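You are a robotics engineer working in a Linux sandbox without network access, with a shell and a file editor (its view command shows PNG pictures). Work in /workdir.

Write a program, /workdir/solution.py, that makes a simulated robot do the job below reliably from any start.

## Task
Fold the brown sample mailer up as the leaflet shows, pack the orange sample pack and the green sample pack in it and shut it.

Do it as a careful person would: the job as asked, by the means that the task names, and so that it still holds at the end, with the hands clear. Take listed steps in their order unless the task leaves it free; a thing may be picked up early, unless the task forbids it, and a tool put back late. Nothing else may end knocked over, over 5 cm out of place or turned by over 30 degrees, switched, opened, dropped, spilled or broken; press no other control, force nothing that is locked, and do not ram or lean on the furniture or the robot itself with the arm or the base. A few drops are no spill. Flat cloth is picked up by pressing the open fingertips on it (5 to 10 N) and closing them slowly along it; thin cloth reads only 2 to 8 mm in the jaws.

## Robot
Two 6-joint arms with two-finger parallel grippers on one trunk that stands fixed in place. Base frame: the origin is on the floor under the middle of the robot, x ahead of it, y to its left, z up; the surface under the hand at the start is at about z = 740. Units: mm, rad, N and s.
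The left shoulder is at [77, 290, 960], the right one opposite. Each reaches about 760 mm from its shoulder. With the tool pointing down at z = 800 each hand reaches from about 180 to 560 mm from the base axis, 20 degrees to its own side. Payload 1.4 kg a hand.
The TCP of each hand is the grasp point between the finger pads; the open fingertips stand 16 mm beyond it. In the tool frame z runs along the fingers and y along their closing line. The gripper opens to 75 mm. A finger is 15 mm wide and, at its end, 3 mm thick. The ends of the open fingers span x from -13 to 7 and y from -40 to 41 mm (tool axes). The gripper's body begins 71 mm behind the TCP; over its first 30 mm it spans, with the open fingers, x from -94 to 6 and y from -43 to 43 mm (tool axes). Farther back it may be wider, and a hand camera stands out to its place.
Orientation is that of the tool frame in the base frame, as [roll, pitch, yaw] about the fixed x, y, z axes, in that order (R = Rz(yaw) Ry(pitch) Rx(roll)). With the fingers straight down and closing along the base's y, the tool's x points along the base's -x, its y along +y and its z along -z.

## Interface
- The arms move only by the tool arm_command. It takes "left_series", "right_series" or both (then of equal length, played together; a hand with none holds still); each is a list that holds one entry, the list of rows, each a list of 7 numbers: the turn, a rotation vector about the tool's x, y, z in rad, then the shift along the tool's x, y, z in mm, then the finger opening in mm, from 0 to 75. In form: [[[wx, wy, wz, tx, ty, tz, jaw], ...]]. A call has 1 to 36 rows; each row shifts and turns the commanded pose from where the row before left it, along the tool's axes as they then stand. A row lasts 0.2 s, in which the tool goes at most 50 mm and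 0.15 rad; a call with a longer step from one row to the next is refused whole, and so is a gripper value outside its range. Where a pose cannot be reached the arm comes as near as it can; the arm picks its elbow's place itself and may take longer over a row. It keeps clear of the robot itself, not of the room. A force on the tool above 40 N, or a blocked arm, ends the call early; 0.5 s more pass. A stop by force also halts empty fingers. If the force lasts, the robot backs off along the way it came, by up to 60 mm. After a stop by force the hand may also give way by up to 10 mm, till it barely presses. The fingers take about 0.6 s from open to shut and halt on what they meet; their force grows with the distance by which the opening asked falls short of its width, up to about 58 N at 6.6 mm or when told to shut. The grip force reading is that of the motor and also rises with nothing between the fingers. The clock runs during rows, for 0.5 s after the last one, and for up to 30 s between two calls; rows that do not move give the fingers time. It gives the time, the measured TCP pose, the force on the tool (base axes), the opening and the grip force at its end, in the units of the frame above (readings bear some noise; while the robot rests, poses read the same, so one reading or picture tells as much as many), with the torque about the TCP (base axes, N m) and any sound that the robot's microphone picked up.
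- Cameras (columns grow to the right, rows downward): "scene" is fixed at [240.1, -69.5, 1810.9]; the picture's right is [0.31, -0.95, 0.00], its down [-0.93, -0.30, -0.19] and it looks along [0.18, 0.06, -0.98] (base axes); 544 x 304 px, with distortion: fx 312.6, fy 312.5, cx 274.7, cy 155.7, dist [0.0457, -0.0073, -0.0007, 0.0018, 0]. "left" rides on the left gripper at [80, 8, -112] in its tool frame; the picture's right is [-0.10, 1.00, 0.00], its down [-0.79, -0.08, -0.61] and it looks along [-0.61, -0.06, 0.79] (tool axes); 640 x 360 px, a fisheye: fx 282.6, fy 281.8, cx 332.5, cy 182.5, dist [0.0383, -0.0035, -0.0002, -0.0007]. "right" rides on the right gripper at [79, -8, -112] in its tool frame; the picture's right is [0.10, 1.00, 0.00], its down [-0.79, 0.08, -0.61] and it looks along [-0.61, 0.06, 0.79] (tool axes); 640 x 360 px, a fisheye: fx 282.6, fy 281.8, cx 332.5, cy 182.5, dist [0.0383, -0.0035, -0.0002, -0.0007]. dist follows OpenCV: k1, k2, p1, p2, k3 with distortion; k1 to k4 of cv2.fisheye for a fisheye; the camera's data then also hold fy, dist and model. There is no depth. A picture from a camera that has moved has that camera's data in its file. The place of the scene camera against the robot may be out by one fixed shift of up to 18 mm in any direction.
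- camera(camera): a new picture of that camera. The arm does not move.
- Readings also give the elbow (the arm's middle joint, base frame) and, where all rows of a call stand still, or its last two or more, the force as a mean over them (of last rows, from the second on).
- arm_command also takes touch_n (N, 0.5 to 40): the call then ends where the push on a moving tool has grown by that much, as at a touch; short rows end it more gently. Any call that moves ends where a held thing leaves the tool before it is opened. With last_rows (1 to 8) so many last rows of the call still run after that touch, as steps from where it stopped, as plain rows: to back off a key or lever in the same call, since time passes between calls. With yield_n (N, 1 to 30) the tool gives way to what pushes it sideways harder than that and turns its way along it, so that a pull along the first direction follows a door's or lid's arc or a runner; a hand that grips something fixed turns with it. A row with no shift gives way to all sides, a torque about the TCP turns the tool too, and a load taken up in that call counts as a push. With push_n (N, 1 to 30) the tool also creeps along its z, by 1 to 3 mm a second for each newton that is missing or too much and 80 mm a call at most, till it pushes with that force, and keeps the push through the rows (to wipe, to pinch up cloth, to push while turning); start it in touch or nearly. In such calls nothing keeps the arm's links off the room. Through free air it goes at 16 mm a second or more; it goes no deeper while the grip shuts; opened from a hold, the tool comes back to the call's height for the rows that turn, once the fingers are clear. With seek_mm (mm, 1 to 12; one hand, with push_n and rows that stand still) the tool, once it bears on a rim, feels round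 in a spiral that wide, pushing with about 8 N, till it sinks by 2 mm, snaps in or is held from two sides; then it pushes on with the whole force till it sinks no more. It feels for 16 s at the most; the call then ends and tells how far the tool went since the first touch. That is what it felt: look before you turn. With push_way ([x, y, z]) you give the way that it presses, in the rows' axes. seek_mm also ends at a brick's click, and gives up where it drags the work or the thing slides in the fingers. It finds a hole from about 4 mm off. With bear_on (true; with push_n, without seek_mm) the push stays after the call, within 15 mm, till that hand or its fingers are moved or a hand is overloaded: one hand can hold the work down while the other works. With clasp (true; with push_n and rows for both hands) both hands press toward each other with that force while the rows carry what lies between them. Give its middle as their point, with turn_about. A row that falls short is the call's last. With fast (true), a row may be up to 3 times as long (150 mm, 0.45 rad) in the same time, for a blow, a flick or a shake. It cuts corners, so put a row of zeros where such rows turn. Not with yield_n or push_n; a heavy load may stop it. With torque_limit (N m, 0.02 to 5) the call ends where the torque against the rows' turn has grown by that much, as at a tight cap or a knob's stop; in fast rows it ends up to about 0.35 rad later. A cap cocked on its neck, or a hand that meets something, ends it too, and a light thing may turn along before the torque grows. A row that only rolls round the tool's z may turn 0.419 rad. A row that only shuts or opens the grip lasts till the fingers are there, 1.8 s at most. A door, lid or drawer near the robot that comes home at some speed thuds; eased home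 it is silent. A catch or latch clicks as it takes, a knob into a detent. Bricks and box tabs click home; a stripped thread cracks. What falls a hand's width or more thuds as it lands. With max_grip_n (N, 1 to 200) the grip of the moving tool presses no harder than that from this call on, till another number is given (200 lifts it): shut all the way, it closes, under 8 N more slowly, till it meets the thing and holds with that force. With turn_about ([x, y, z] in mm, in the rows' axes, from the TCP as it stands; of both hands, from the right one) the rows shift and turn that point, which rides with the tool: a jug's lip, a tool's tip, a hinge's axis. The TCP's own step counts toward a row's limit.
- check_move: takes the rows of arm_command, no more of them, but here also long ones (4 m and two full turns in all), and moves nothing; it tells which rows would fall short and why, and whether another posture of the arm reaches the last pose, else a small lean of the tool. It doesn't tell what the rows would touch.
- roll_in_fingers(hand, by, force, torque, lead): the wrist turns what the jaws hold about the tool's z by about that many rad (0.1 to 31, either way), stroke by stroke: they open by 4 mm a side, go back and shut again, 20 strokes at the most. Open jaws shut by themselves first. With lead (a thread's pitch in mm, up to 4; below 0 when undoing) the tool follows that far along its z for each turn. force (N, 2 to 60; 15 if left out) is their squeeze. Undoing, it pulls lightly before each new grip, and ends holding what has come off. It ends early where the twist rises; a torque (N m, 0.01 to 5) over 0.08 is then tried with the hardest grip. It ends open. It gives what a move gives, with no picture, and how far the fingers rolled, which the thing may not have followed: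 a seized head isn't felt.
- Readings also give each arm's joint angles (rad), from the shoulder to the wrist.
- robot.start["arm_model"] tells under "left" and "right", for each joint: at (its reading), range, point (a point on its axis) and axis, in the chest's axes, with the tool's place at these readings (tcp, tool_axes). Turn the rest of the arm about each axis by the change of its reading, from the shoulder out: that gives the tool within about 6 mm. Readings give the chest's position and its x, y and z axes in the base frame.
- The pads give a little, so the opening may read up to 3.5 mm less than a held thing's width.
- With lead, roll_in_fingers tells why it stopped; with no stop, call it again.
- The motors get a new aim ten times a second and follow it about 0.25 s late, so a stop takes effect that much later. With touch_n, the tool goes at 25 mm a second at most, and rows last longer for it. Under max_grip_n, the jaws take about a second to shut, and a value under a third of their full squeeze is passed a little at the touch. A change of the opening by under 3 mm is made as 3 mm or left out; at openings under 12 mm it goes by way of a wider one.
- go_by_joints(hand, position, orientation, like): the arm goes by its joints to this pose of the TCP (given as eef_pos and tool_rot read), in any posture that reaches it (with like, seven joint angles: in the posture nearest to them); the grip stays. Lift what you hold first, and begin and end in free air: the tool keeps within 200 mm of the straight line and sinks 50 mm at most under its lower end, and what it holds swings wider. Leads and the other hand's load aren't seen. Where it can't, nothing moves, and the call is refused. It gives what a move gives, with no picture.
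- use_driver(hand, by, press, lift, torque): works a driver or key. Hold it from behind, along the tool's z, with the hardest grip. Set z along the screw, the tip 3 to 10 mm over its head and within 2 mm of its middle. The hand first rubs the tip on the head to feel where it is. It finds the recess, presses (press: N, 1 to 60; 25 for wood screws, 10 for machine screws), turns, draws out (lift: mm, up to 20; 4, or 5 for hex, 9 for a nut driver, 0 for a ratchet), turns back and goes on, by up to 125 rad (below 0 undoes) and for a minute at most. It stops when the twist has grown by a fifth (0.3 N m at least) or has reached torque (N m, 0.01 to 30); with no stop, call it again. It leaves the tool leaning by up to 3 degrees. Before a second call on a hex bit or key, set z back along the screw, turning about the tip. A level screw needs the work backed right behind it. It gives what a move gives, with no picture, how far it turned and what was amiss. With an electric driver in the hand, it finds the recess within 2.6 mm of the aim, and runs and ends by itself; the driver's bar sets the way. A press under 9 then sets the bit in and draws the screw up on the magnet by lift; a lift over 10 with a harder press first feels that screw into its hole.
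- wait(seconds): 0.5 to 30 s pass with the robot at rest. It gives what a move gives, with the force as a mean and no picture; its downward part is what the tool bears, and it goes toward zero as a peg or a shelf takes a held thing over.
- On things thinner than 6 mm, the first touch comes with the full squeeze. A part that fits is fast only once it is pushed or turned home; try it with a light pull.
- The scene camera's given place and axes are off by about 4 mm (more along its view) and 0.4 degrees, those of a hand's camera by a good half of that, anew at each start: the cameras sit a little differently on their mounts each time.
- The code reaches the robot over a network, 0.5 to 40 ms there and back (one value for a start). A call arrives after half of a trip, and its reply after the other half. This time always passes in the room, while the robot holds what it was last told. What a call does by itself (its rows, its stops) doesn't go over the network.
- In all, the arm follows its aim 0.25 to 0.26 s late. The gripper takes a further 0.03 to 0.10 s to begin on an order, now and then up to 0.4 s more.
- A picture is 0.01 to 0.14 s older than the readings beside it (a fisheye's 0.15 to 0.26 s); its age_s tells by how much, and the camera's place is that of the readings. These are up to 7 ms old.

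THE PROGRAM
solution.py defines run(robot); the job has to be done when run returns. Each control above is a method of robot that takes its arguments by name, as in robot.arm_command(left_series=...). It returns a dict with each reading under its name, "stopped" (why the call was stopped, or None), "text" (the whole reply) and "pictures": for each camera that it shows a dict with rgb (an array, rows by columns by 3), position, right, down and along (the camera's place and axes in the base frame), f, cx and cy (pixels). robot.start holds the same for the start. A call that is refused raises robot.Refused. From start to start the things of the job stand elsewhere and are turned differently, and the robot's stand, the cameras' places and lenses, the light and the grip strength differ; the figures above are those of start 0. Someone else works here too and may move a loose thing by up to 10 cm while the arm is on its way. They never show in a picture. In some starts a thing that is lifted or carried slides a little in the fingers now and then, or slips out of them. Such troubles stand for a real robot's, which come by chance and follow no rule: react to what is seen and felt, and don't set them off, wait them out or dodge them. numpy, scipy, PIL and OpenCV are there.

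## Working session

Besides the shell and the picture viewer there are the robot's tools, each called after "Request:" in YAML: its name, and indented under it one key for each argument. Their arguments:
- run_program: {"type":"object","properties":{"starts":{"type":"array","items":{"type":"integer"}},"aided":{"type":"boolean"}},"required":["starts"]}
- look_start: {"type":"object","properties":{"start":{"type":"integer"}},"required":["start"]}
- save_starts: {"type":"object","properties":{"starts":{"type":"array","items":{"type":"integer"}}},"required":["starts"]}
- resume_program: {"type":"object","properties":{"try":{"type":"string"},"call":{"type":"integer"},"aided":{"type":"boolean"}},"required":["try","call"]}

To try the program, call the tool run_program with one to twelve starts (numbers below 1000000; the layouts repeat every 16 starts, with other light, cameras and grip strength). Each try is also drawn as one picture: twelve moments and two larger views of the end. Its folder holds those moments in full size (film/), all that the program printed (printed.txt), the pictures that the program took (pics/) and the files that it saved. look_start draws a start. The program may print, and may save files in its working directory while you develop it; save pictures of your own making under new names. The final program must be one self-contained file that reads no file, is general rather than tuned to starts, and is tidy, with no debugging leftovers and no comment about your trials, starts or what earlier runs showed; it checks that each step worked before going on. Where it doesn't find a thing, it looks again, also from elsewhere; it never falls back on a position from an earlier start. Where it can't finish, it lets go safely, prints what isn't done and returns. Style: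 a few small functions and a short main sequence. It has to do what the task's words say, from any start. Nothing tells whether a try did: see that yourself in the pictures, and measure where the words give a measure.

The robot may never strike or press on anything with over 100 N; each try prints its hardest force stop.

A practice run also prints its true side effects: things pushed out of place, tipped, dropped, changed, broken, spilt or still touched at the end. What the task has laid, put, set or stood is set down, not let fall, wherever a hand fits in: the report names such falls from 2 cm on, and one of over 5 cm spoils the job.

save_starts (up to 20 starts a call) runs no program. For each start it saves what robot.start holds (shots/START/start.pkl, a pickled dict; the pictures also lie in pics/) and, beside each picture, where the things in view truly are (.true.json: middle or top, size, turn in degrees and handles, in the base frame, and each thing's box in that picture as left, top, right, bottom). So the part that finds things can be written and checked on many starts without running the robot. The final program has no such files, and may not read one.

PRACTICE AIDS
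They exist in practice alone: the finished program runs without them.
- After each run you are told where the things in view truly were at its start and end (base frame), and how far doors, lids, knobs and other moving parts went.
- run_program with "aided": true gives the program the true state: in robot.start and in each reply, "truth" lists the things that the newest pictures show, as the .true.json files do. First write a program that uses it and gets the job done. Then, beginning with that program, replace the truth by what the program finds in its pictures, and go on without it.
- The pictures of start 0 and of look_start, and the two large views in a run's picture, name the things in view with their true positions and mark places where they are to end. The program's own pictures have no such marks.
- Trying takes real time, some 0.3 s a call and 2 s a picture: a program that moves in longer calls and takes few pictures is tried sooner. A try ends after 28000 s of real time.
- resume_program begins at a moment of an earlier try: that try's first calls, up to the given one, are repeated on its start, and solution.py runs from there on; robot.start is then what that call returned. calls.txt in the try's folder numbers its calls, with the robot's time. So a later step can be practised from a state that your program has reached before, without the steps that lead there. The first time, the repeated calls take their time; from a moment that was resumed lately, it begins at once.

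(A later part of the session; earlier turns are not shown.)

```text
truly, parts that move: brown sample mailer left wall top turns from 90 (shut) to 0 (open) degrees: 0 at the start, -0.8 to 90.3 on the way, 87.6 at the end; brown sample mailer left inner wall turns from 90 (shut) to 0 (open) degrees: 0 at the start, 0 to 127 on the way, 91.7 at the end; brown sample mailer left outer wall turns from 90 (shut) to 0 (open) degrees: 0 at the start, -0.1 to 90.4 on the way, 89.6 at the end; brown sample mailer left back ear turns from 90 (shut) to 0 (open) degrees: 0 at the start, -78.5 to 160.4 on the way, 89.5 at the end; brown sample mailer left front ear turns from 90 (shut) to 0 (open) degrees: -0 at the start, -54.7 to 158.6 on the way, 89.5 at the end; brown sample mailer left lid wing turns from 90 (shut) to 0 (open) degrees: 0 at the start, 0 to 158.6 on the way, 94.6 at the end; brown sample mailer back wall turns from 90 (shut) to 0 (open) degrees: -0 at the start, -0.4 to 161.4 on the way, 91.1 at the end; brown sample mailer front wall turns from 90 (shut) to 0 (open) degrees: 0 at the start, 0 to 153.8 on the way, 89.3 at the end
Done: find the blank
Done: move the orange pack aside
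Done: move the green pack aside
Done: lay the blank square
Done: turn up the left strip's end
Done: turn up the right strip's end
Done: raise the back wall
Trouble: the wall slipped from the fingers
Done: raise the front wall
Done: fold the right ears in
Done: fold the left ears in
Done: square the end walls
Done: roll and lock the left wall
Done: roll and lock the right wall
Done: let the tray stand
Done: pack the orange pack
Done: pack the green pack
Done: bend the tuck flap
Done: bend the lid's wings
Done: shut the lid

start 1011: the program ran to its end; ended at 996 s after 589 calls; force stops 0; side effects: none; picture: runs/141_start1011/film.png
truly, at the start (base frame, mm): brown sample mailer middle [327.0, 114.0, 741.0], turned -60.0 degrees; orange sample pack middle [319.0, 405.0, 749.0], turned -79.0 degrees; brown sample mailer inside top [330.0, 116.0, 743.0], turned -60.0 degrees; green sample pack middle [425.0, -227.0, 749.0], turned 4.0 degrees; brown sample mailer left back ear middle [344.0, 266.0, 741.0], turned to 0.0 degrees (shut 90.0, open 0.0); brown sample mailer left lid wing middle [431.0, 303.0, 741.0], turned to 0.0 degrees (shut 90.0, open 0.0); brown sample mailer left wall top middle [244.0, 257.0, 741.0], turned to 0.0 degrees (shut 90.0, open 0.0); brown sample mailer left inner wall middle [227.0, 286.0, 741.0], turned to 0.0 degrees (shut 90.0, open 0.0); brown sample mailer left outer wall middle [261.0, 227.0, 741.0], turned to 0.0 degrees (shut 90.0, open 0.0); brown sample mailer back wall middle [407.0, 161.0, 741.0], turned to -0.0 degrees (shut 90.0, open 0.0); brown sample mailer lid middle [486.0, 207.0, 741.0], turned to 0.0 degrees (shut 90.0, open 0.0); brown sample mailer tuck flap middle [562.0, 251.0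, 741.0], turned to -0.0 degrees (shut 90.0, open 0.0); brown sample mailer left front ear middle [186.0, 174.0, 741.0], turned to -0.0 degrees (shut 90.0, open 0.0); brown sample mailer front wall middle [247.0, 68.0, 741.0], turned to 0.0 degrees (shut 90.0, open 0.0); brown sample mailer right lid wing middle [543.0, 112.0, 741.0], turned to 0.0 degrees (shut 90.0, open 0.0); brown sample mailer right back ear middle [468.0, 55.0, 741.0], turned to 0.0 degrees (shut 90.0, open 0.0)
truly, at the end (base frame, mm): brown sample mailer left wall top middle [376.0, 104.0, 805.0], turned to 87.6 degrees (shut 90.0, open 0.0); brown sample mailer right wall top middle [376.0, -86.0, 805.0], turned to 89.1 degrees (shut 90.0, open 0.0); brown sample mailer left outer wall middle [376.0, 108.0, 773.0], turned to 89.6 degrees (shut 90.0, open 0.0); brown sample mailer left lid wing middle [376.0, 94.0, 779.0], turned to 94.7 degrees (shut 90.0, open 0.0); brown sample mailer left inner wall middle [376.0, 101.0, 774.0], turned to 91.8 degrees (shut 90.0, open 0.0); brown sample mailer right outer wall middle [376.0, -89.0, 773.0], turned to 89.6 degrees (shut 90.0, open 0.0); brown sample mailer right lid wing middle [377.0, -78.0, 779.0], turned to 89.9 degrees (shut 90.0, open 0.0); brown sample mailer right inner wall middle [376.0, -82.0, 774.0], turned to 90.3 degrees (shut 90.0, open 0.0); brown sample mailer lid middle [377.0, 9.0, 802.0], turned to 91.1 degrees (shut 90.0, open 0.0); brown sample mailer back wall middle [437.0, 9.0, 773.0], turned to 91.1 degrees (shut 90.0, open 0.0); brown sample mailer front wall middle [314.0, 9.0, 773.0], turned to 89.3 degrees (shut 90.0, open 0.0)
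truly, parts that move: brown sample mailer left back ear turns from 90 (shut) to 0 (open) degrees: 0 at the start, -78.8 to 157.8 on the way, 89.5 at the end; brown sample mailer left lid wing turns from 90 (shut) to 0 (open) degrees: 0 at the start, 0 to 158.8 on the way, 94.7 at the end; brown sample mailer left wall top turns from 90 (shut) to 0 (open) degrees: 0 at the start, -0.8 to 90.8 on the way, 87.6 at the end; brown sample mailer left inner wall turns from 90 (shut) to 0 (open) degrees: 0 at the start, -0.1 to 129.7 on the way, 91.8 at the end; brown sample mailer left outer wall turns from 90 (shut) to 0 (open) degrees: 0 at the start, -0.1 to 90.5 on the way, 89.6 at the end; brown sample mailer back wall turns from 90 (shut) to 0 (open) degrees: -0 at the start, -0.4 to 161.3 on the way, 91.1 at the end; brown sample mailer lid turns from 90 (shut) to 0 (open) degrees: 0 at the start, -81.7 to 91.1 on the way, 91.1 at the end; brown sample mailer tuck flap turns from 90 (shut) to 0 (open) degrees: -0 at the start, -2.4 to 117.5 on the way, 88.5 at the end
Done: find the blank
Done: move the orange pack aside
Done: move the green pack aside
Done: lay the blank square
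Done: turn up the left strip's end
Done: turn up the right strip's end
Done: raise the back wall
Done: raise the front wall
Done: fold the right ears in
Done: fold the left ears in
Done: square the end walls
Done: roll and lock the left wall
Done: roll and lock the right wall
Done: let the tray stand
Done: pack the orange pack
Done: pack the green pack
Done: bend the tuck flap
Done: bend the lid's wings
Done: shut the lid

start 1012: the program ran to its end; ended at 993 s after 582 calls; force stops 0; side effects: none; picture: runs/141_start1012/film.png
truly, at the start (base frame, mm): brown sample mailer middle [332.0, -63.0, 741.0], turned -107.0 degrees; orange sample pack middle [383.0, 291.0, 749.0], turned 150.0 degrees; brown sample mailer inside top [335.0, -64.0, 743.0], turned -107.0 degrees; green sample pack middle [399.0, -352.0, 749.0], turned 117.0 degrees; brown sample mailer left front ear middle [281.0, 82.0, 741.0], turned to -0.0 degrees (shut 90.0, open 0.0); brown sample mailer front wall middle [243.0, -35.0, 741.0], turned to 0.0 degrees (shut 90.0, open 0.0); brown sample mailer left outer wall middle [371.0, 61.0, 741.0], turned to 0.0 degrees (shut 90.0, open 0.0); brown sample mailer left wall top middle [381.0, 95.0, 741.0], turned to 0.0 degrees (shut 90.0, open 0.0); brown sample mailer left inner wall middle [391.0, 127.0, 741.0], turned to 0.0 degrees (shut 90.0, open 0.0); brown sample mailer left back ear middle [456.0, 27.0, 741.0], turned to 0.0 degrees (shut 90.0, open 0.0); brown sample mailer back wall middle [421.0, -91.0, 741.0], turned to -0.0 degrees (shut 90.0, open 0.0); brown sample mailer right front ear middle [207.0, -152.0, 741.0], turned to -0.0 degrees (shut 90.0, open 0.0); brown sample mailer right outer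 wall middle [293.0, -187.0, 741.0], turned to 0.0 degrees (shut 90.0, open 0.0); brown sample mailer right inner wall middle [272.0, -253.0, 741.0], turned to 0.0 degrees (shut 90.0, open 0.0); brown sample mailer right wall top middle [282.0, -220.0, 741.0], turned to 0.0 degrees (shut 90.0, open 0.0); brown sample mailer right back ear middle [382.0, -207.0, 741.0], turned to 0.0 degrees (shut 90.0, open 0.0)
truly, at the end (base frame, mm): brown sample mailer left wall top middle [371.0, 109.0, 805.0], turned to 88.2 degrees (shut 90.0, open 0.0); brown sample mailer right wall top middle [375.0, -82.0, 805.0], turned to 89.1 degrees (shut 90.0, open 0.0); brown sample mailer left outer wall middle [371.0, 112.0, 773.0], turned to 89.6 degrees (shut 90.0, open 0.0); brown sample mailer left lid wing middle [372.0, 99.0, 779.0], turned to 93.6 degrees (shut 90.0, open 0.0); brown sample mailer left inner wall middle [372.0, 105.0, 774.0], turned to 91.1 degrees (shut 90.0, open 0.0); brown sample mailer right outer wall middle [375.0, -85.0, 773.0], turned to 89.6 degrees (shut 90.0, open 0.0); brown sample mailer right lid wing middle [375.0, -73.0, 779.0], turned to 91.7 degrees (shut 90.0, open 0.0); brown sample mailer right inner wall middle [375.0, -78.0, 774.0], turned to 90.2 degrees (shut 90.0, open 0.0); brown sample mailer lid middle [373.0, 13.0, 802.0], turned to 91.1 degrees (shut 90.0, open 0.0); brown sample mailer back wall middle [434.0, 14.0, 773.0], turned to 91.1 degrees (shut 90.0, open 0.0); brown sample mailer front wall middle [311.0, 12.0, 773.0], turned to 89.3 degrees (shut 90.0, open 0.0)
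truly, parts that move: brown sample mailer left front ear turns from 90 (shut) to 0 (open) degrees: -0 at the start, -68.2 to 154.9 on the way, 89.5 at the end; brown sample mailer front wall turns from 90 (shut) to 0 (open) degrees: 0 at the start, 0 to 158 on the way, 89.3 at the end; brown sample mailer left outer wall turns from 90 (shut) to 0 (open) degrees: 0 at the start, -0.1 to 90.5 on the way, 89.6 at the end; brown sample mailer left wall top turns from 90 (shut) to 0 (open) degrees: 0 at the start, -1 to 91.1 on the way, 88.2 at the end; brown sample mailer left inner wall turns from 90 (shut) to 0 (open) degrees: 0 at the start, 0 to 127.5 on the way, 91.1 at the end; brown sample mailer left back ear turns from 90 (shut) to 0 (open) degrees: 0 at the start, -78.8 to 155.6 on the way, 89.5 at the end; brown sample mailer back wall turns from 90 (shut) to 0 (open) degrees: -0 at the start, -0.7 to 161.4 on the way, 91.1 at the end; brown sample mailer right front ear turns from 90 (shut) to 0 (open) degrees: -0 at the start, -68.2 to 154.6 on the way, 89.5 at the end
Done: find the blank
Done: move the orange pack aside
Done: move the green pack aside
Done: lay the blank square
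Done: turn up the left strip's end
Done: turn up the right strip's end
Done: raise the back wall
Done: raise the front wall
Done: fold the right ears in
Done: fold the left ears in
Done: square the end walls
Done: roll and lock the left wall
Done: roll and lock the right wall
Done: let the tray stand
Done: pack the orange pack
Done: pack the green pack
Done: bend the tuck flap
Done: bend the lid's wings
Done: shut the lid

start 1013: the program ran to its end; ended at 969 s after 578 calls; force stops 0; side effects: none; picture: runs/141_start1013/film.png
truly, at the start (base frame, mm): brown sample mailer middle [268.0, -54.0, 741.0], turned -109.0 degrees; orange sample pack middle [359.0, 372.0, 749.0], turned 47.0 degrees; brown sample mailer inside top [272.0, -56.0, 743.0], turned -109.0 degrees; green sample pack middle [264.0, -337.0, 749.0], turned -18.0 degrees; brown sample mailer left wall top middle [323.0, 101.0, 741.0], turned to 0.0 degrees (shut 90.0, open 0.0); brown sample mailer right back ear middle [314.0, -200.0, 741.0], turned to 0.0 degrees (shut 90.0, open 0.0); brown sample mailer left inner wall middle [334.0, 133.0, 741.0], turned to 0.0 degrees (shut 90.0, open 0.0); brown sample mailer left outer wall middle [311.0, 68.0, 741.0], turned to 0.0 degrees (shut 90.0, open 0.0); brown sample mailer right lid wing middle [406.0, -220.0, 741.0], turned to 0.0 degrees (shut 90.0, open 0.0); brown sample mailer left front ear middle [222.0, 92.0, 741.0], turned to -0.0 degrees (shut 90.0, open 0.0); brown sample mailer back wall middle [356.0, -85.0, 741.0], turned to -0.0 degrees (shut 90.0, open 0.0); brown sample mailer right outer wall middle [225.0, -177.0, 741.0], turned to 0.0 degrees (shut 90.0, open 0.0); brown sample mailer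 lid middle [442.0, -116.0, 741.0], turned to 0.0 degrees (shut 90.0, open 0.0); brown sample mailer left back ear middle [395.0, 30.0, 741.0], turned to 0.0 degrees (shut 90.0, open 0.0); brown sample mailer right wall top middle [213.0, -210.0, 741.0], turned to 0.0 degrees (shut 90.0, open 0.0); brown sample mailer right inner wall middle [202.0, -242.0, 741.0], turned to 0.0 degrees (shut 90.0, open 0.0)
truly, at the end (base frame, mm): brown sample mailer left wall top middle [355.0, 107.0, 805.0], turned to 87.7 degrees (shut 90.0, open 0.0); brown sample mailer right wall top middle [364.0, -83.0, 805.0], turned to 88.7 degrees (shut 90.0, open 0.0); brown sample mailer left outer wall middle [355.0, 111.0, 773.0], turned to 89.6 degrees (shut 90.0, open 0.0); brown sample mailer left lid wing middle [356.0, 97.0, 779.0], turned to 94.4 degrees (shut 90.0, open 0.0); brown sample mailer left inner wall middle [356.0, 104.0, 774.0], turned to 91.6 degrees (shut 90.0, open 0.0); brown sample mailer right outer wall middle [364.0, -86.0, 773.0], turned to 89.6 degrees (shut 90.0, open 0.0); brown sample mailer right lid wing middle [364.0, -74.0, 779.0], turned to 91.0 degrees (shut 90.0, open 0.0); brown sample mailer right inner wall middle [363.0, -79.0, 774.0], turned to 90.7 degrees (shut 90.0, open 0.0); brown sample mailer lid middle [360.0, 12.0, 802.0], turned to 91.1 degrees (shut 90.0, open 0.0); brown sample mailer back wall middle [420.0, 15.0, 773.0], turned to 91.1 degrees (shut 90.0, open 0.0); brown sample mailer tuck flap middle [301.0, 10.0, 772.0], turned to 88.5 degrees (shut 90.0, open 0.0); brown sample mailer front wall middle [298.0, 10.0, 773.0], turned to 89.2 degrees (shut 90.0, open 0.0); mailer leaflet middle [787.0, 107.0, 873.0], turned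 -95.0 degrees
truly, parts that move: brown sample mailer left wall top turns from 90 (shut) to 0 (open) degrees: 0 at the start, -0.6 to 90.4 on the way, 87.7 at the end; brown sample mailer right back ear turns from 90 (shut) to 0 (open) degrees: 0 at the start, -78.9 to 158.9 on the way, 89.5 at the end; brown sample mailer left inner wall turns from 90 (shut) to 0 (open) degrees: 0 at the start, -0.1 to 130.5 on the way, 91.6 at the end; brown sample mailer left outer wall turns from 90 (shut) to 0 (open) degrees: 0 at the start, -0.1 to 90.5 on the way, 89.6 at the end; brown sample mailer right lid wing turns from 90 (shut) to 0 (open) degrees: 0 at the start, 0 to 154 on the way, 91 at the end; brown sample mailer left front ear turns from 90 (shut) to 0 (open) degrees: -0 at the start, -35.7 to 153.7 on the way, 89.5 at the end; brown sample mailer back wall turns from 90 (shut) to 0 (open) degrees: -0 at the start, -0.4 to 161.7 on the way, 91.1 at the end; brown sample mailer right outer wall turns from 90 (shut) to 0 (open) degrees: 0 at the start, -0.1 to 90.5 on the way, 89.6 at the end
Done: find the blank
Done: move the orange pack aside
Done: move the green pack aside
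Done: lay the blank square
Done: turn up the left strip's end
Done: turn up the right strip's end
Done: raise the back wall
Done: raise the front wall
Done: fold the right ears in
Done: fold the left ears in
Done: square the end walls
Done: roll and lock the left wall
Done: roll and lock the right wall
Done: let the tray stand
Done: pack the orange pack
Done: pack the green pack
Done: bend the tuck flap
Done: bend the lid's wings
Done: shut the lid

start 1014: the program ran to its end; ended at 964 s after 553 calls; force stops 0; side effects: none; picture: runs/141_start1014/film.png
truly, at the start (base frame, mm): brown sample mailer middle [453.0, -95.0, 741.0], turned -147.0 degrees; orange sample pack middle [387.0, 337.0, 749.0], turned 98.0 degrees; brown sample mailer inside top [455.0, -98.0, 743.0], turned -147.0 degrees; green sample pack middle [380.0, -372.0, 749.0], turned 84.0 degrees; brown sample mailer right outer wall middle [344.0, -166.0, 741.0], turned to 0.0 degrees (shut 90.0, open 0.0); brown sample mailer right wall top middle [315.0, -185.0, 741.0], turned to 0.0 degrees (shut 90.0, open 0.0); brown sample mailer right inner wall middle [287.0, -204.0, 741.0], turned to 0.0 degrees (shut 90.0, open 0.0); brown sample mailer right back ear middle [401.0, -239.0, 741.0], turned to 0.0 degrees (shut 90.0, open 0.0); brown sample mailer right front ear middle [300.0, -85.0, 741.0], turned to -0.0 degrees (shut 90.0, open 0.0); brown sample mailer back wall middle [504.0, -173.0, 741.0], turned to -0.0 degrees (shut 90.0, open 0.0); brown sample mailer right lid wing middle [462.0, -311.0, 741.0], turned to 0.0 degrees (shut 90.0, open 0.0); brown sample mailer front wall middle [402.0, -17.0, 741.0], turned to 0.0 degrees (shut 90.0, open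 0.0); brown sample mailer lid middle [554.0, -249.0, 741.0], turned to 0.0 degrees (shut 90.0, open 0.0); brown sample mailer left outer wall middle [562.0, -24.0, 741.0], turned to 0.0 degrees (shut 90.0, open 0.0); brown sample mailer left back ear middle [606.0, -105.0, 741.0], turned to 0.0 degrees (shut 90.0, open 0.0); brown sample mailer left front ear middle [505.0, 49.0, 741.0], turned to -0.0 degrees (shut 90.0, open 0.0)
truly, at the end (base frame, mm): brown sample mailer left wall top middle [389.0, 103.0, 805.0], turned to 87.9 degrees (shut 90.0, open 0.0); brown sample mailer right wall top middle [395.0, -87.0, 805.0], turned to 88.7 degrees (shut 90.0, open 0.0); brown sample mailer left outer wall middle [389.0, 106.0, 773.0], turned to 89.6 degrees (shut 90.0, open 0.0); brown sample mailer left lid wing middle [390.0, 93.0, 779.0], turned to 93.3 degrees (shut 90.0, open 0.0); brown sample mailer left inner wall middle [389.0, 99.0, 774.0], turned to 91.5 degrees (shut 90.0, open 0.0); brown sample mailer right outer wall middle [395.0, -91.0, 773.0], turned to 89.6 degrees (shut 90.0, open 0.0); brown sample mailer right lid wing middle [395.0, -79.0, 779.0], turned to 91.4 degrees (shut 90.0, open 0.0); brown sample mailer right inner wall middle [395.0, -84.0, 774.0], turned to 90.6 degrees (shut 90.0, open 0.0); brown sample mailer lid middle [392.0, 8.0, 802.0], turned to 91.1 degrees (shut 90.0, open 0.0); brown sample mailer back wall middle [453.0, 10.0, 773.0], turned to 91.1 degrees (shut 90.0, open 0.0); brown sample mailer front wall middle [330.0, 6.0, 773.0], turned to 89.3 degrees (shut 90.0, open 0.0)
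truly, parts that move: brown sample mailer right outer wall turns from 90 (shut) to 0 (open) degrees: 0 at the start, -0.1 to 90.5 on the way, 89.6 at the end; brown sample mailer right wall top turns from 90 (shut) to 0 (open) degrees: 0 at the start, -0.5 to 90.6 on the way, 88.7 at the end; brown sample mailer right inner wall turns from 90 (shut) to 0 (open) degrees: 0 at the start, -0.1 to 124.8 on the way, 90.6 at the end; brown sample mailer right back ear turns from 90 (shut) to 0 (open) degrees: 0 at the start, -78 to 159 on the way, 89.5 at the end; brown sample mailer right front ear turns from 90 (shut) to 0 (open) degrees: -0 at the start, -33.4 to 153.3 on the way, 89.5 at the end; brown sample mailer back wall turns from 90 (shut) to 0 (open) degrees: -0 at the start, -0.4 to 161 on the way, 91.1 at the end; brown sample mailer right lid wing turns from 90 (shut) to 0 (open) degrees: 0 at the start, 0 to 155.3 on the way, 91.4 at the end; brown sample mailer front wall turns from 90 (shut) to 0 (open) degrees: 0 at the start, 0 to 148.2 on the way, 89.3 at the end
Done: find the blank
Done: move the orange pack aside
Done: move the green pack aside
Done: lay the blank square
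Done: turn up the left strip's end
Done: turn up the right strip's end
Done: raise the back wall
Done: raise the front wall
Done: fold the right ears in
Done: fold the left ears in
Done: square the end walls
Done: roll and lock the left wall
Done: roll and lock the right wall
Done: let the tray stand
Done: pack the orange pack
Done: pack the green pack
Done: bend the tuck flap
Done: bend the lid's wings
Done: shut the lid

start 1015: the program ran to its end; ended at 1063 s after 625 calls; force stops 0; side effects: none; picture: runs/141_start1015/film.png
truly, at the start (base frame, mm): brown sample mailer middle [289.0, 22.0, 741.0], turned -72.0 degrees; orange sample pack middle [337.0, 408.0, 749.0], turned 54.0 degrees; brown sample mailer inside top [293.0, 23.0, 743.0], turned -72.0 degrees; green sample pack middle [360.0, -331.0, 749.0], turned -131.0 degrees; brown sample mailer left outer wall middle [249.0, 146.0, 741.0], turned to 0.0 degrees (shut 90.0, open 0.0); brown sample mailer left wall top middle [238.0, 179.0, 741.0], turned to 0.0 degrees (shut 90.0, open 0.0); brown sample mailer left back ear middle [339.0, 167.0, 741.0], turned to 0.0 degrees (shut 90.0, open 0.0); brown sample mailer left inner wall middle [228.0, 211.0, 741.0], turned to 0.0 degrees (shut 90.0, open 0.0); brown sample mailer right front ear middle [240.0, -123.0, 741.0], turned to -0.0 degrees (shut 90.0, open 0.0); brown sample mailer right outer wall middle [329.0, -102.0, 741.0], turned to 0.0 degrees (shut 90.0, open 0.0); brown sample mailer front wall middle [201.0, -7.0, 741.0], turned to 0.0 degrees (shut 90.0, open 0.0); brown sample mailer right wall top middle [340.0, -135.0, 741.0], turned to 0.0 degrees (shut 90.0, open 0.0); brown sample mailer left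 front ear middle [164.0, 110.0, 741.0], turned to -0.0 degrees (shut 90.0, open 0.0); brown sample mailer back wall middle [378.0, 51.0, 741.0], turned to -0.0 degrees (shut 90.0, open 0.0); brown sample mailer left lid wing middle [431.0, 184.0, 741.0], turned to 0.0 degrees (shut 90.0, open 0.0); brown sample mailer right inner wall middle [351.0, -167.0, 741.0], turned to 0.0 degrees (shut 90.0, open 0.0)
truly, at the end (base frame, mm): brown sample mailer middle [356.0, 15.0, 741.0], turned -89.0 degrees; brown sample mailer left wall top middle [354.0, 110.0, 805.0], turned to 86.2 degrees (shut 90.0, open 0.0); brown sample mailer right wall top middle [357.0, -81.0, 805.0], turned to 89.2 degrees (shut 90.0, open 0.0); brown sample mailer left outer wall middle [354.0, 113.0, 773.0], turned to 89.6 degrees (shut 90.0, open 0.0); brown sample mailer left lid wing middle [355.0, 100.0, 779.0], turned to 93.3 degrees (shut 90.0, open 0.0); brown sample mailer left inner wall middle [354.0, 106.0, 774.0], turned to 93.1 degrees (shut 90.0, open 0.0); brown sample mailer right outer wall middle [357.0, -84.0, 773.0], turned to 89.6 degrees (shut 90.0, open 0.0); brown sample mailer right lid wing middle [357.0, -72.0, 779.0], turned to 92.1 degrees (shut 90.0, open 0.0); brown sample mailer right inner wall middle [357.0, -77.0, 774.0], turned to 90.1 degrees (shut 90.0, open 0.0); brown sample mailer lid middle [356.0, 15.0, 802.0], turned to 91.2 degrees (shut 90.0, open 0.0); brown sample mailer back wall middle [417.0, 16.0, 773.0], turned to 91.1 degrees (shut 90.0, open 0.0); brown sample mailer front wall middle [294.0, 14.0, 773.0], turned to 89.3 degrees (shut 90.0, open 0.0); mailer leaflet middle [767.0, 41.0, 873.0], turned -80.0 degrees
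truly, parts that move: brown sample mailer left outer wall turns from 90 (shut) to 0 (open) degrees: 0 at the start, -0.1 to 90.4 on the way, 89.6 at the end; brown sample mailer left wall top turns from 90 (shut) to 0 (open) degrees: 0 at the start, -0.5 to 90.3 on the way, 86.2 at the end; brown sample mailer left back ear turns from 90 (shut) to 0 (open) degrees: 0 at the start, -78.7 to 154.4 on the way, 89.5 at the end; brown sample mailer left inner wall turns from 90 (shut) to 0 (open) degrees: 0 at the start, -0.2 to 125.9 on the way, 93.1 at the end; brown sample mailer right front ear turns from 90 (shut) to 0 (open) degrees: -0 at the start, -30.6 to 156.5 on the way, 89.5 at the end; brown sample mailer right outer wall turns from 90 (shut) to 0 (open) degrees: 0 at the start, -0.1 to 90.4 on the way, 89.6 at the end; brown sample mailer front wall turns from 90 (shut) to 0 (open) degrees: 0 at the start, 0 to 147.7 on the way, 89.3 at the end; brown sample mailer right wall top turns from 90 (shut) to 0 (open) degrees: 0 at the start, -0.4 to 90.8 on the way, 89.2 at the end
Done: find the blank
Done: move the orange pack aside
Done: move the green pack aside
Done: lay the blank square
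Done: turn up the left strip's end
Done: turn up the right strip's end
Done: raise the back wall
Done: raise the front wall
Done: fold the right ears in
Done: fold the left ears in
Done: square the end walls
Done: roll and lock the left wall
Done: roll and lock the right wall
Done: let the tray stand
Done: pack the orange pack
Done: pack the green pack
Done: bend the tuck flap
Done: bend the lid's wings
Done: shut the lid

start 1018: the program ran to its end; ended at 953 s after 550 calls; force stops 0; side effects: none; picture: runs/141_start1018/film.png
truly, at the start (base frame, mm): brown sample mailer middle [391.0, 101.0, 741.0], turned -78.0 degrees; orange sample pack middle [413.0, 478.0, 749.0], turned 130.0 degrees; brown sample mailer inside top [394.0, 101.0, 743.0], turned -78.0 degrees; green sample pack middle [466.0, -183.0, 749.0], turned 16.0 degrees; brown sample mailer right front ear middle [327.0, -39.0, 741.0], turned to -0.0 degrees (shut 90.0, open 0.0); brown sample mailer front wall middle [300.0, 81.0, 741.0], turned to 0.0 degrees (shut 90.0, open 0.0); brown sample mailer left wall top middle [355.0, 262.0, 741.0], turned to 0.0 degrees (shut 90.0, open 0.0); brown sample mailer right outer wall middle [419.0, -26.0, 741.0], turned to 0.0 degrees (shut 90.0, open 0.0); brown sample mailer left front ear middle [275.0, 200.0, 741.0], turned to -0.0 degrees (shut 90.0, open 0.0); brown sample mailer left inner wall middle [348.0, 295.0, 741.0], turned to 0.0 degrees (shut 90.0, open 0.0); brown sample mailer left outer wall middle [362.0, 228.0, 741.0], turned to 0.0 degrees (shut 90.0, open 0.0); brown sample mailer right wall top middle [426.0, -60.0, 741.0], turned to 0.0 degrees (shut 90.0, open 0.0); brown sample mailer right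 inner wall middle [433.0, -94.0, 741.0], turned to 0.0 degrees (shut 90.0, open 0.0); brown sample mailer left back ear middle [454.0, 240.0, 741.0], turned to 0.0 degrees (shut 90.0, open 0.0); brown sample mailer right back ear middle [506.0, 1.0, 741.0], turned to 0.0 degrees (shut 90.0, open 0.0); brown sample mailer back wall middle [481.0, 121.0, 741.0], turned to -0.0 degrees (shut 90.0, open 0.0)
truly, at the end (base frame, mm): brown sample mailer left wall top middle [386.0, 113.0, 805.0], turned to 87.6 degrees (shut 90.0, open 0.0); brown sample mailer right wall top middle [387.0, -77.0, 805.0], turned to 88.6 degrees (shut 90.0, open 0.0); brown sample mailer left outer wall middle [386.0, 116.0, 773.0], turned to 89.6 degrees (shut 90.0, open 0.0); brown sample mailer left lid wing middle [386.0, 104.0, 779.0], turned to 92.0 degrees (shut 90.0, open 0.0); brown sample mailer left inner wall middle [386.0, 109.0, 774.0], turned to 91.7 degrees (shut 90.0, open 0.0); brown sample mailer right outer wall middle [387.0, -81.0, 773.0], turned to 89.6 degrees (shut 90.0, open 0.0); brown sample mailer right lid wing middle [387.0, -69.0, 779.0], turned to 90.5 degrees (shut 90.0, open 0.0); brown sample mailer right inner wall middle [387.0, -74.0, 774.0], turned to 90.7 degrees (shut 90.0, open 0.0); brown sample mailer lid middle [387.0, 18.0, 802.0], turned to 91.2 degrees (shut 90.0, open 0.0); brown sample mailer back wall middle [447.0, 18.0, 773.0], turned to 91.0 degrees (shut 90.0, open 0.0); brown sample mailer front wall middle [325.0, 17.0, 773.0], turned to 89.3 degrees (shut 90.0, open 0.0)
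truly, parts that move: brown sample mailer right front ear turns from 90 (shut) to 0 (open) degrees: -0 at the start, -32.6 to 155 on the way, 89.5 at the end; brown sample mailer front wall turns from 90 (shut) to 0 (open) degrees: 0 at the start, 0 to 148.1 on the way, 89.3 at the end; brown sample mailer left wall top turns from 90 (shut) to 0 (open) degrees: 0 at the start, -0.5 to 90.3 on the way, 87.6 at the end; brown sample mailer right outer wall turns from 90 (shut) to 0 (open) degrees: 0 at the start, -0.1 to 90.5 on the way, 89.6 at the end; brown sample mailer left front ear turns from 90 (shut) to 0 (open) degrees: -0 at the start, -32.6 to 154.3 on the way, 89.5 at the end; brown sample mailer left inner wall turns from 90 (shut) to 0 (open) degrees: 0 at the start, -0.1 to 126.4 on the way, 91.7 at the end; brown sample mailer left outer wall turns from 90 (shut) to 0 (open) degrees: 0 at the start, -0.1 to 90.4 on the way, 89.6 at the end; brown sample mailer right wall top turns from 90 (shut) to 0 (open) degrees: 0 at the start, -0.5 to 90.3 on the way, 88.6 at the end
Done: find the blank
Done: move the orange pack aside
Done: move the green pack aside
Done: lay the blank square
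Done: turn up the left strip's end
Done: turn up the right strip's end
Done: raise the back wall
Done: raise the front wall
Done: fold the right ears in
Done: fold the left ears in
Done: square the end walls
Done: roll and lock the left wall
Done: roll and lock the right wall
Done: let the tray stand
Done: pack the orange pack
Done: pack the green pack
Done: bend the tuck flap
Done: bend the lid's wings
Done: shut the lid

start 1023: the program ran to its end; ended at 938 s after 548 calls; force stops 0; side effects: none; picture: runs/141_start1023/film.png
truly, at the start (base frame, mm): brown sample mailer middle [391.0, 93.0, 741.0], turned -108.0 degrees; orange sample pack middle [458.0, 483.0, 749.0], turned 11.0 degrees; brown sample mailer inside top [394.0, 92.0, 743.0], turned -108.0 degrees; green sample pack middle [363.0, -279.0, 749.0], turned 155.0 degrees; brown sample mailer right front ear middle [266.0, 4.0, 741.0], turned to -0.0 degrees (shut 90.0, open 0.0); brown sample mailer right wall top middle [341.0, -64.0, 741.0], turned to 0.0 degrees (shut 90.0, open 0.0); brown sample mailer right inner wall middle [331.0, -96.0, 741.0], turned to 0.0 degrees (shut 90.0, open 0.0); brown sample mailer right outer wall middle [352.0, -31.0, 741.0], turned to 0.0 degrees (shut 90.0, open 0.0); brown sample mailer right back ear middle [441.0, -51.0, 741.0], turned to 0.0 degrees (shut 90.0, open 0.0); brown sample mailer front wall middle [302.0, 121.0, 741.0], turned to 0.0 degrees (shut 90.0, open 0.0); brown sample mailer back wall middle [480.0, 65.0, 741.0], turned to -0.0 degrees (shut 90.0, open 0.0); brown sample mailer right lid wing middle [534.0, -68.0, 741.0], turned to 0.0 degrees (shut 90.0, open 0.0); brown sample mailer left front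 ear middle [340.0, 238.0, 741.0], turned to -0.0 degrees (shut 90.0, open 0.0); brown sample mailer lid middle [567.0, 38.0, 741.0], turned to 0.0 degrees (shut 90.0, open 0.0); brown sample mailer left outer wall middle [430.0, 217.0, 741.0], turned to 0.0 degrees (shut 90.0, open 0.0); brown sample mailer left inner wall middle [451.0, 283.0, 741.0], turned to 0.0 degrees (shut 90.0, open 0.0)
truly, at the end (base frame, mm): brown sample mailer left wall top middle [382.0, 102.0, 805.0], turned to 87.7 degrees (shut 90.0, open 0.0); brown sample mailer right wall top middle [378.0, -88.0, 805.0], turned to 89.1 degrees (shut 90.0, open 0.0); brown sample mailer left outer wall middle [382.0, 105.0, 773.0], turned to 89.6 degrees (shut 90.0, open 0.0); brown sample mailer left lid wing middle [382.0, 93.0, 779.0], turned to 91.5 degrees (shut 90.0, open 0.0); brown sample mailer left inner wall middle [382.0, 98.0, 774.0], turned to 91.6 degrees (shut 90.0, open 0.0); brown sample mailer right outer wall middle [378.0, -92.0, 773.0], turned to 89.6 degrees (shut 90.0, open 0.0); brown sample mailer right lid wing middle [378.0, -79.0, 779.0], turned to 91.4 degrees (shut 90.0, open 0.0); brown sample mailer right inner wall middle [378.0, -84.0, 774.0], turned to 90.2 degrees (shut 90.0, open 0.0); brown sample mailer lid middle [380.0, 7.0, 802.0], turned to 91.2 degrees (shut 90.0, open 0.0); brown sample mailer back wall middle [441.0, 6.0, 773.0], turned to 91.0 degrees (shut 90.0, open 0.0); brown sample mailer front wall middle [318.0, 8.0, 773.0], turned to 89.3 degrees (shut 90.0, open 0.0)
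truly, parts that move: brown sample mailer right front ear turns from 90 (shut) to 0 (open) degrees: -0 at the start, -32.1 to 152.2 on the way, 89.5 at the end; brown sample mailer right wall top turns from 90 (shut) to 0 (open) degrees: 0 at the start, -1.5 to 90.8 on the way, 89.1 at the end; brown sample mailer right inner wall turns from 90 (shut) to 0 (open) degrees: 0 at the start, -0.1 to 129.6 on the way, 90.2 at the end; brown sample mailer right outer wall turns from 90 (shut) to 0 (open) degrees: 0 at the start, -0.1 to 90.5 on the way, 89.6 at the end; brown sample mailer right back ear turns from 90 (shut) to 0 (open) degrees: 0 at the start, -78.9 to 168.4 on the way, 89.5 at the end; brown sample mailer front wall turns from 90 (shut) to 0 (open) degrees: 0 at the start, 0 to 147.9 on the way, 89.3 at the end; brown sample mailer back wall turns from 90 (shut) to 0 (open) degrees: -0 at the start, -0.5 to 161.7 on the way, 91 at the end; brown sample mailer right lid wing turns from 90 (shut) to 0 (open) degrees: 0 at the start, 0 to 155.3 on the way, 91.4 at the end
Done: find the blank
Done: move the orange pack aside
Done: move the green pack aside
Done: lay the blank square
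Done: turn up the left strip's end
Done: turn up the right strip's end
Done: raise the back wall
Done: raise the front wall
Done: fold the right ears in
Done: fold the left ears in
Done: square the end walls
Done: roll and lock the left wall
Done: roll and lock the right wall
Done: let the tray stand
Done: pack the orange pack
Done: pack the green pack
Done: bend the tuck flap
Done: bend the lid's wings
Done: shut the lid
```

```bash
cd /workdir; cat dev/end.py; ls runs/141_start1008/film runs/141_start1008/pics | tail -50 | tr '\n' ' '; python3 dev/end.py 141 && cp v/a.png v/end141.png
```

```text
import sys,glob,cv2,pickle,numpy as np
d=sorted(glob.glob(f'runs/{sys.argv[1]}*'))[0]; im=cv2.imread(d+'/film.png'); cv2.imwrite('v/a.png',im[620:])
L=pickle.load(open(d+'/log.pkl','rb'))
for l in L[-2:]: print(l['n'],{k:v for k,v in l['state'].items() if k.endswith(('pos','force','gap','stopped'))})
583_scene.json 583_scene.png 585_right.json 585_right.png 587_right.json 587_right.png 589_right.json 589_right.png 602_right.json 602_right.png 605_left.json 605_left.png 606_right.json 606_right.png 607_scene.json 607_scene.png 614_right.json 614_right.png 615_scene.json 615_scene.png 631_left.json 631_left.png 632_right.json 632_right.png 633_scene.json 633_scene.png 657_left.json 657_left.png 658_right.json 658_right.png 659_scene.json 659_scene.png 660_left.json 660_left.png 661_right.json 661_right.png 676_left.json 676_left.png 677_right.json 677_right.png 678_scene.json 678_scene.png 679_right.json 679_right.png 701_left.json 701_left.png 702_right.json 702_right.png 703_scene.json 703_scene.png Traceback (most recent call last):
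  File "/workdir/dev/end.py", line 3, in <module>
    L=pickle.load(open(d+'/log.pkl','rb'))
                  ~~~~^^^^^^^^^^^^^^^^^^^
FileNotFoundError: [Errno 2] No such file or directory: 'runs/141_start1008/log.pkl'
```

View /workdir/v/end141.png

```text
The path /workdir/v/end141.png does not exist. Please provide a valid path.
```

```bash
cd /workdir && cat > dev/ends.py <<'EOF'
# ends.py RUN : per start, the last right-hand picture before shutting and the one at the end
import sys,glob,cv2,numpy as np
T=[]
for d in sorted(glob.glob(f'runs/{sys.argv[1]}*')):
    f=sorted(glob.glob(d+'/pics/*_right.png'),key=lambda s:int(s.split('/')[-1].split('_')[0]))
    t=np.hstack([cv2.resize(cv2.imread(x)[20:240,230:450],(250,250),interpolation=cv2.INTER_CUBIC) for x in (f[-2],f[-1])])
    cv2.putText(t,d.split('start')[1],(4,18),0,.6,(0,0,255),2); T.append(t)
while len(T)%3: T.append(T[0]*0)
cv2.imwrite('v/a.png',np.vstack([np.hstack(T[i:i+3]) for i in range(0,len(T),3)]))
EOF
python3 dev/ends.py 141
```

```text
(no output)
```

View /workdir/v/a.png

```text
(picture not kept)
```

```bash
cd /workdir; cmp solution.py final_v3.py && echo same; python3 - <<'EOF'
import glob,cv2,numpy as np
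f=sorted(glob.glob('runs/141_start1015/pics/*_left.png'),key=lambda s:int(s.split('/')[-1].split('_')[0]))
cv2.imwrite('v/b.png',np.hstack([cv2.imread(x)[20:260,210:450] for x in f[-5:-1]]))
EOF
```

```text
same
```

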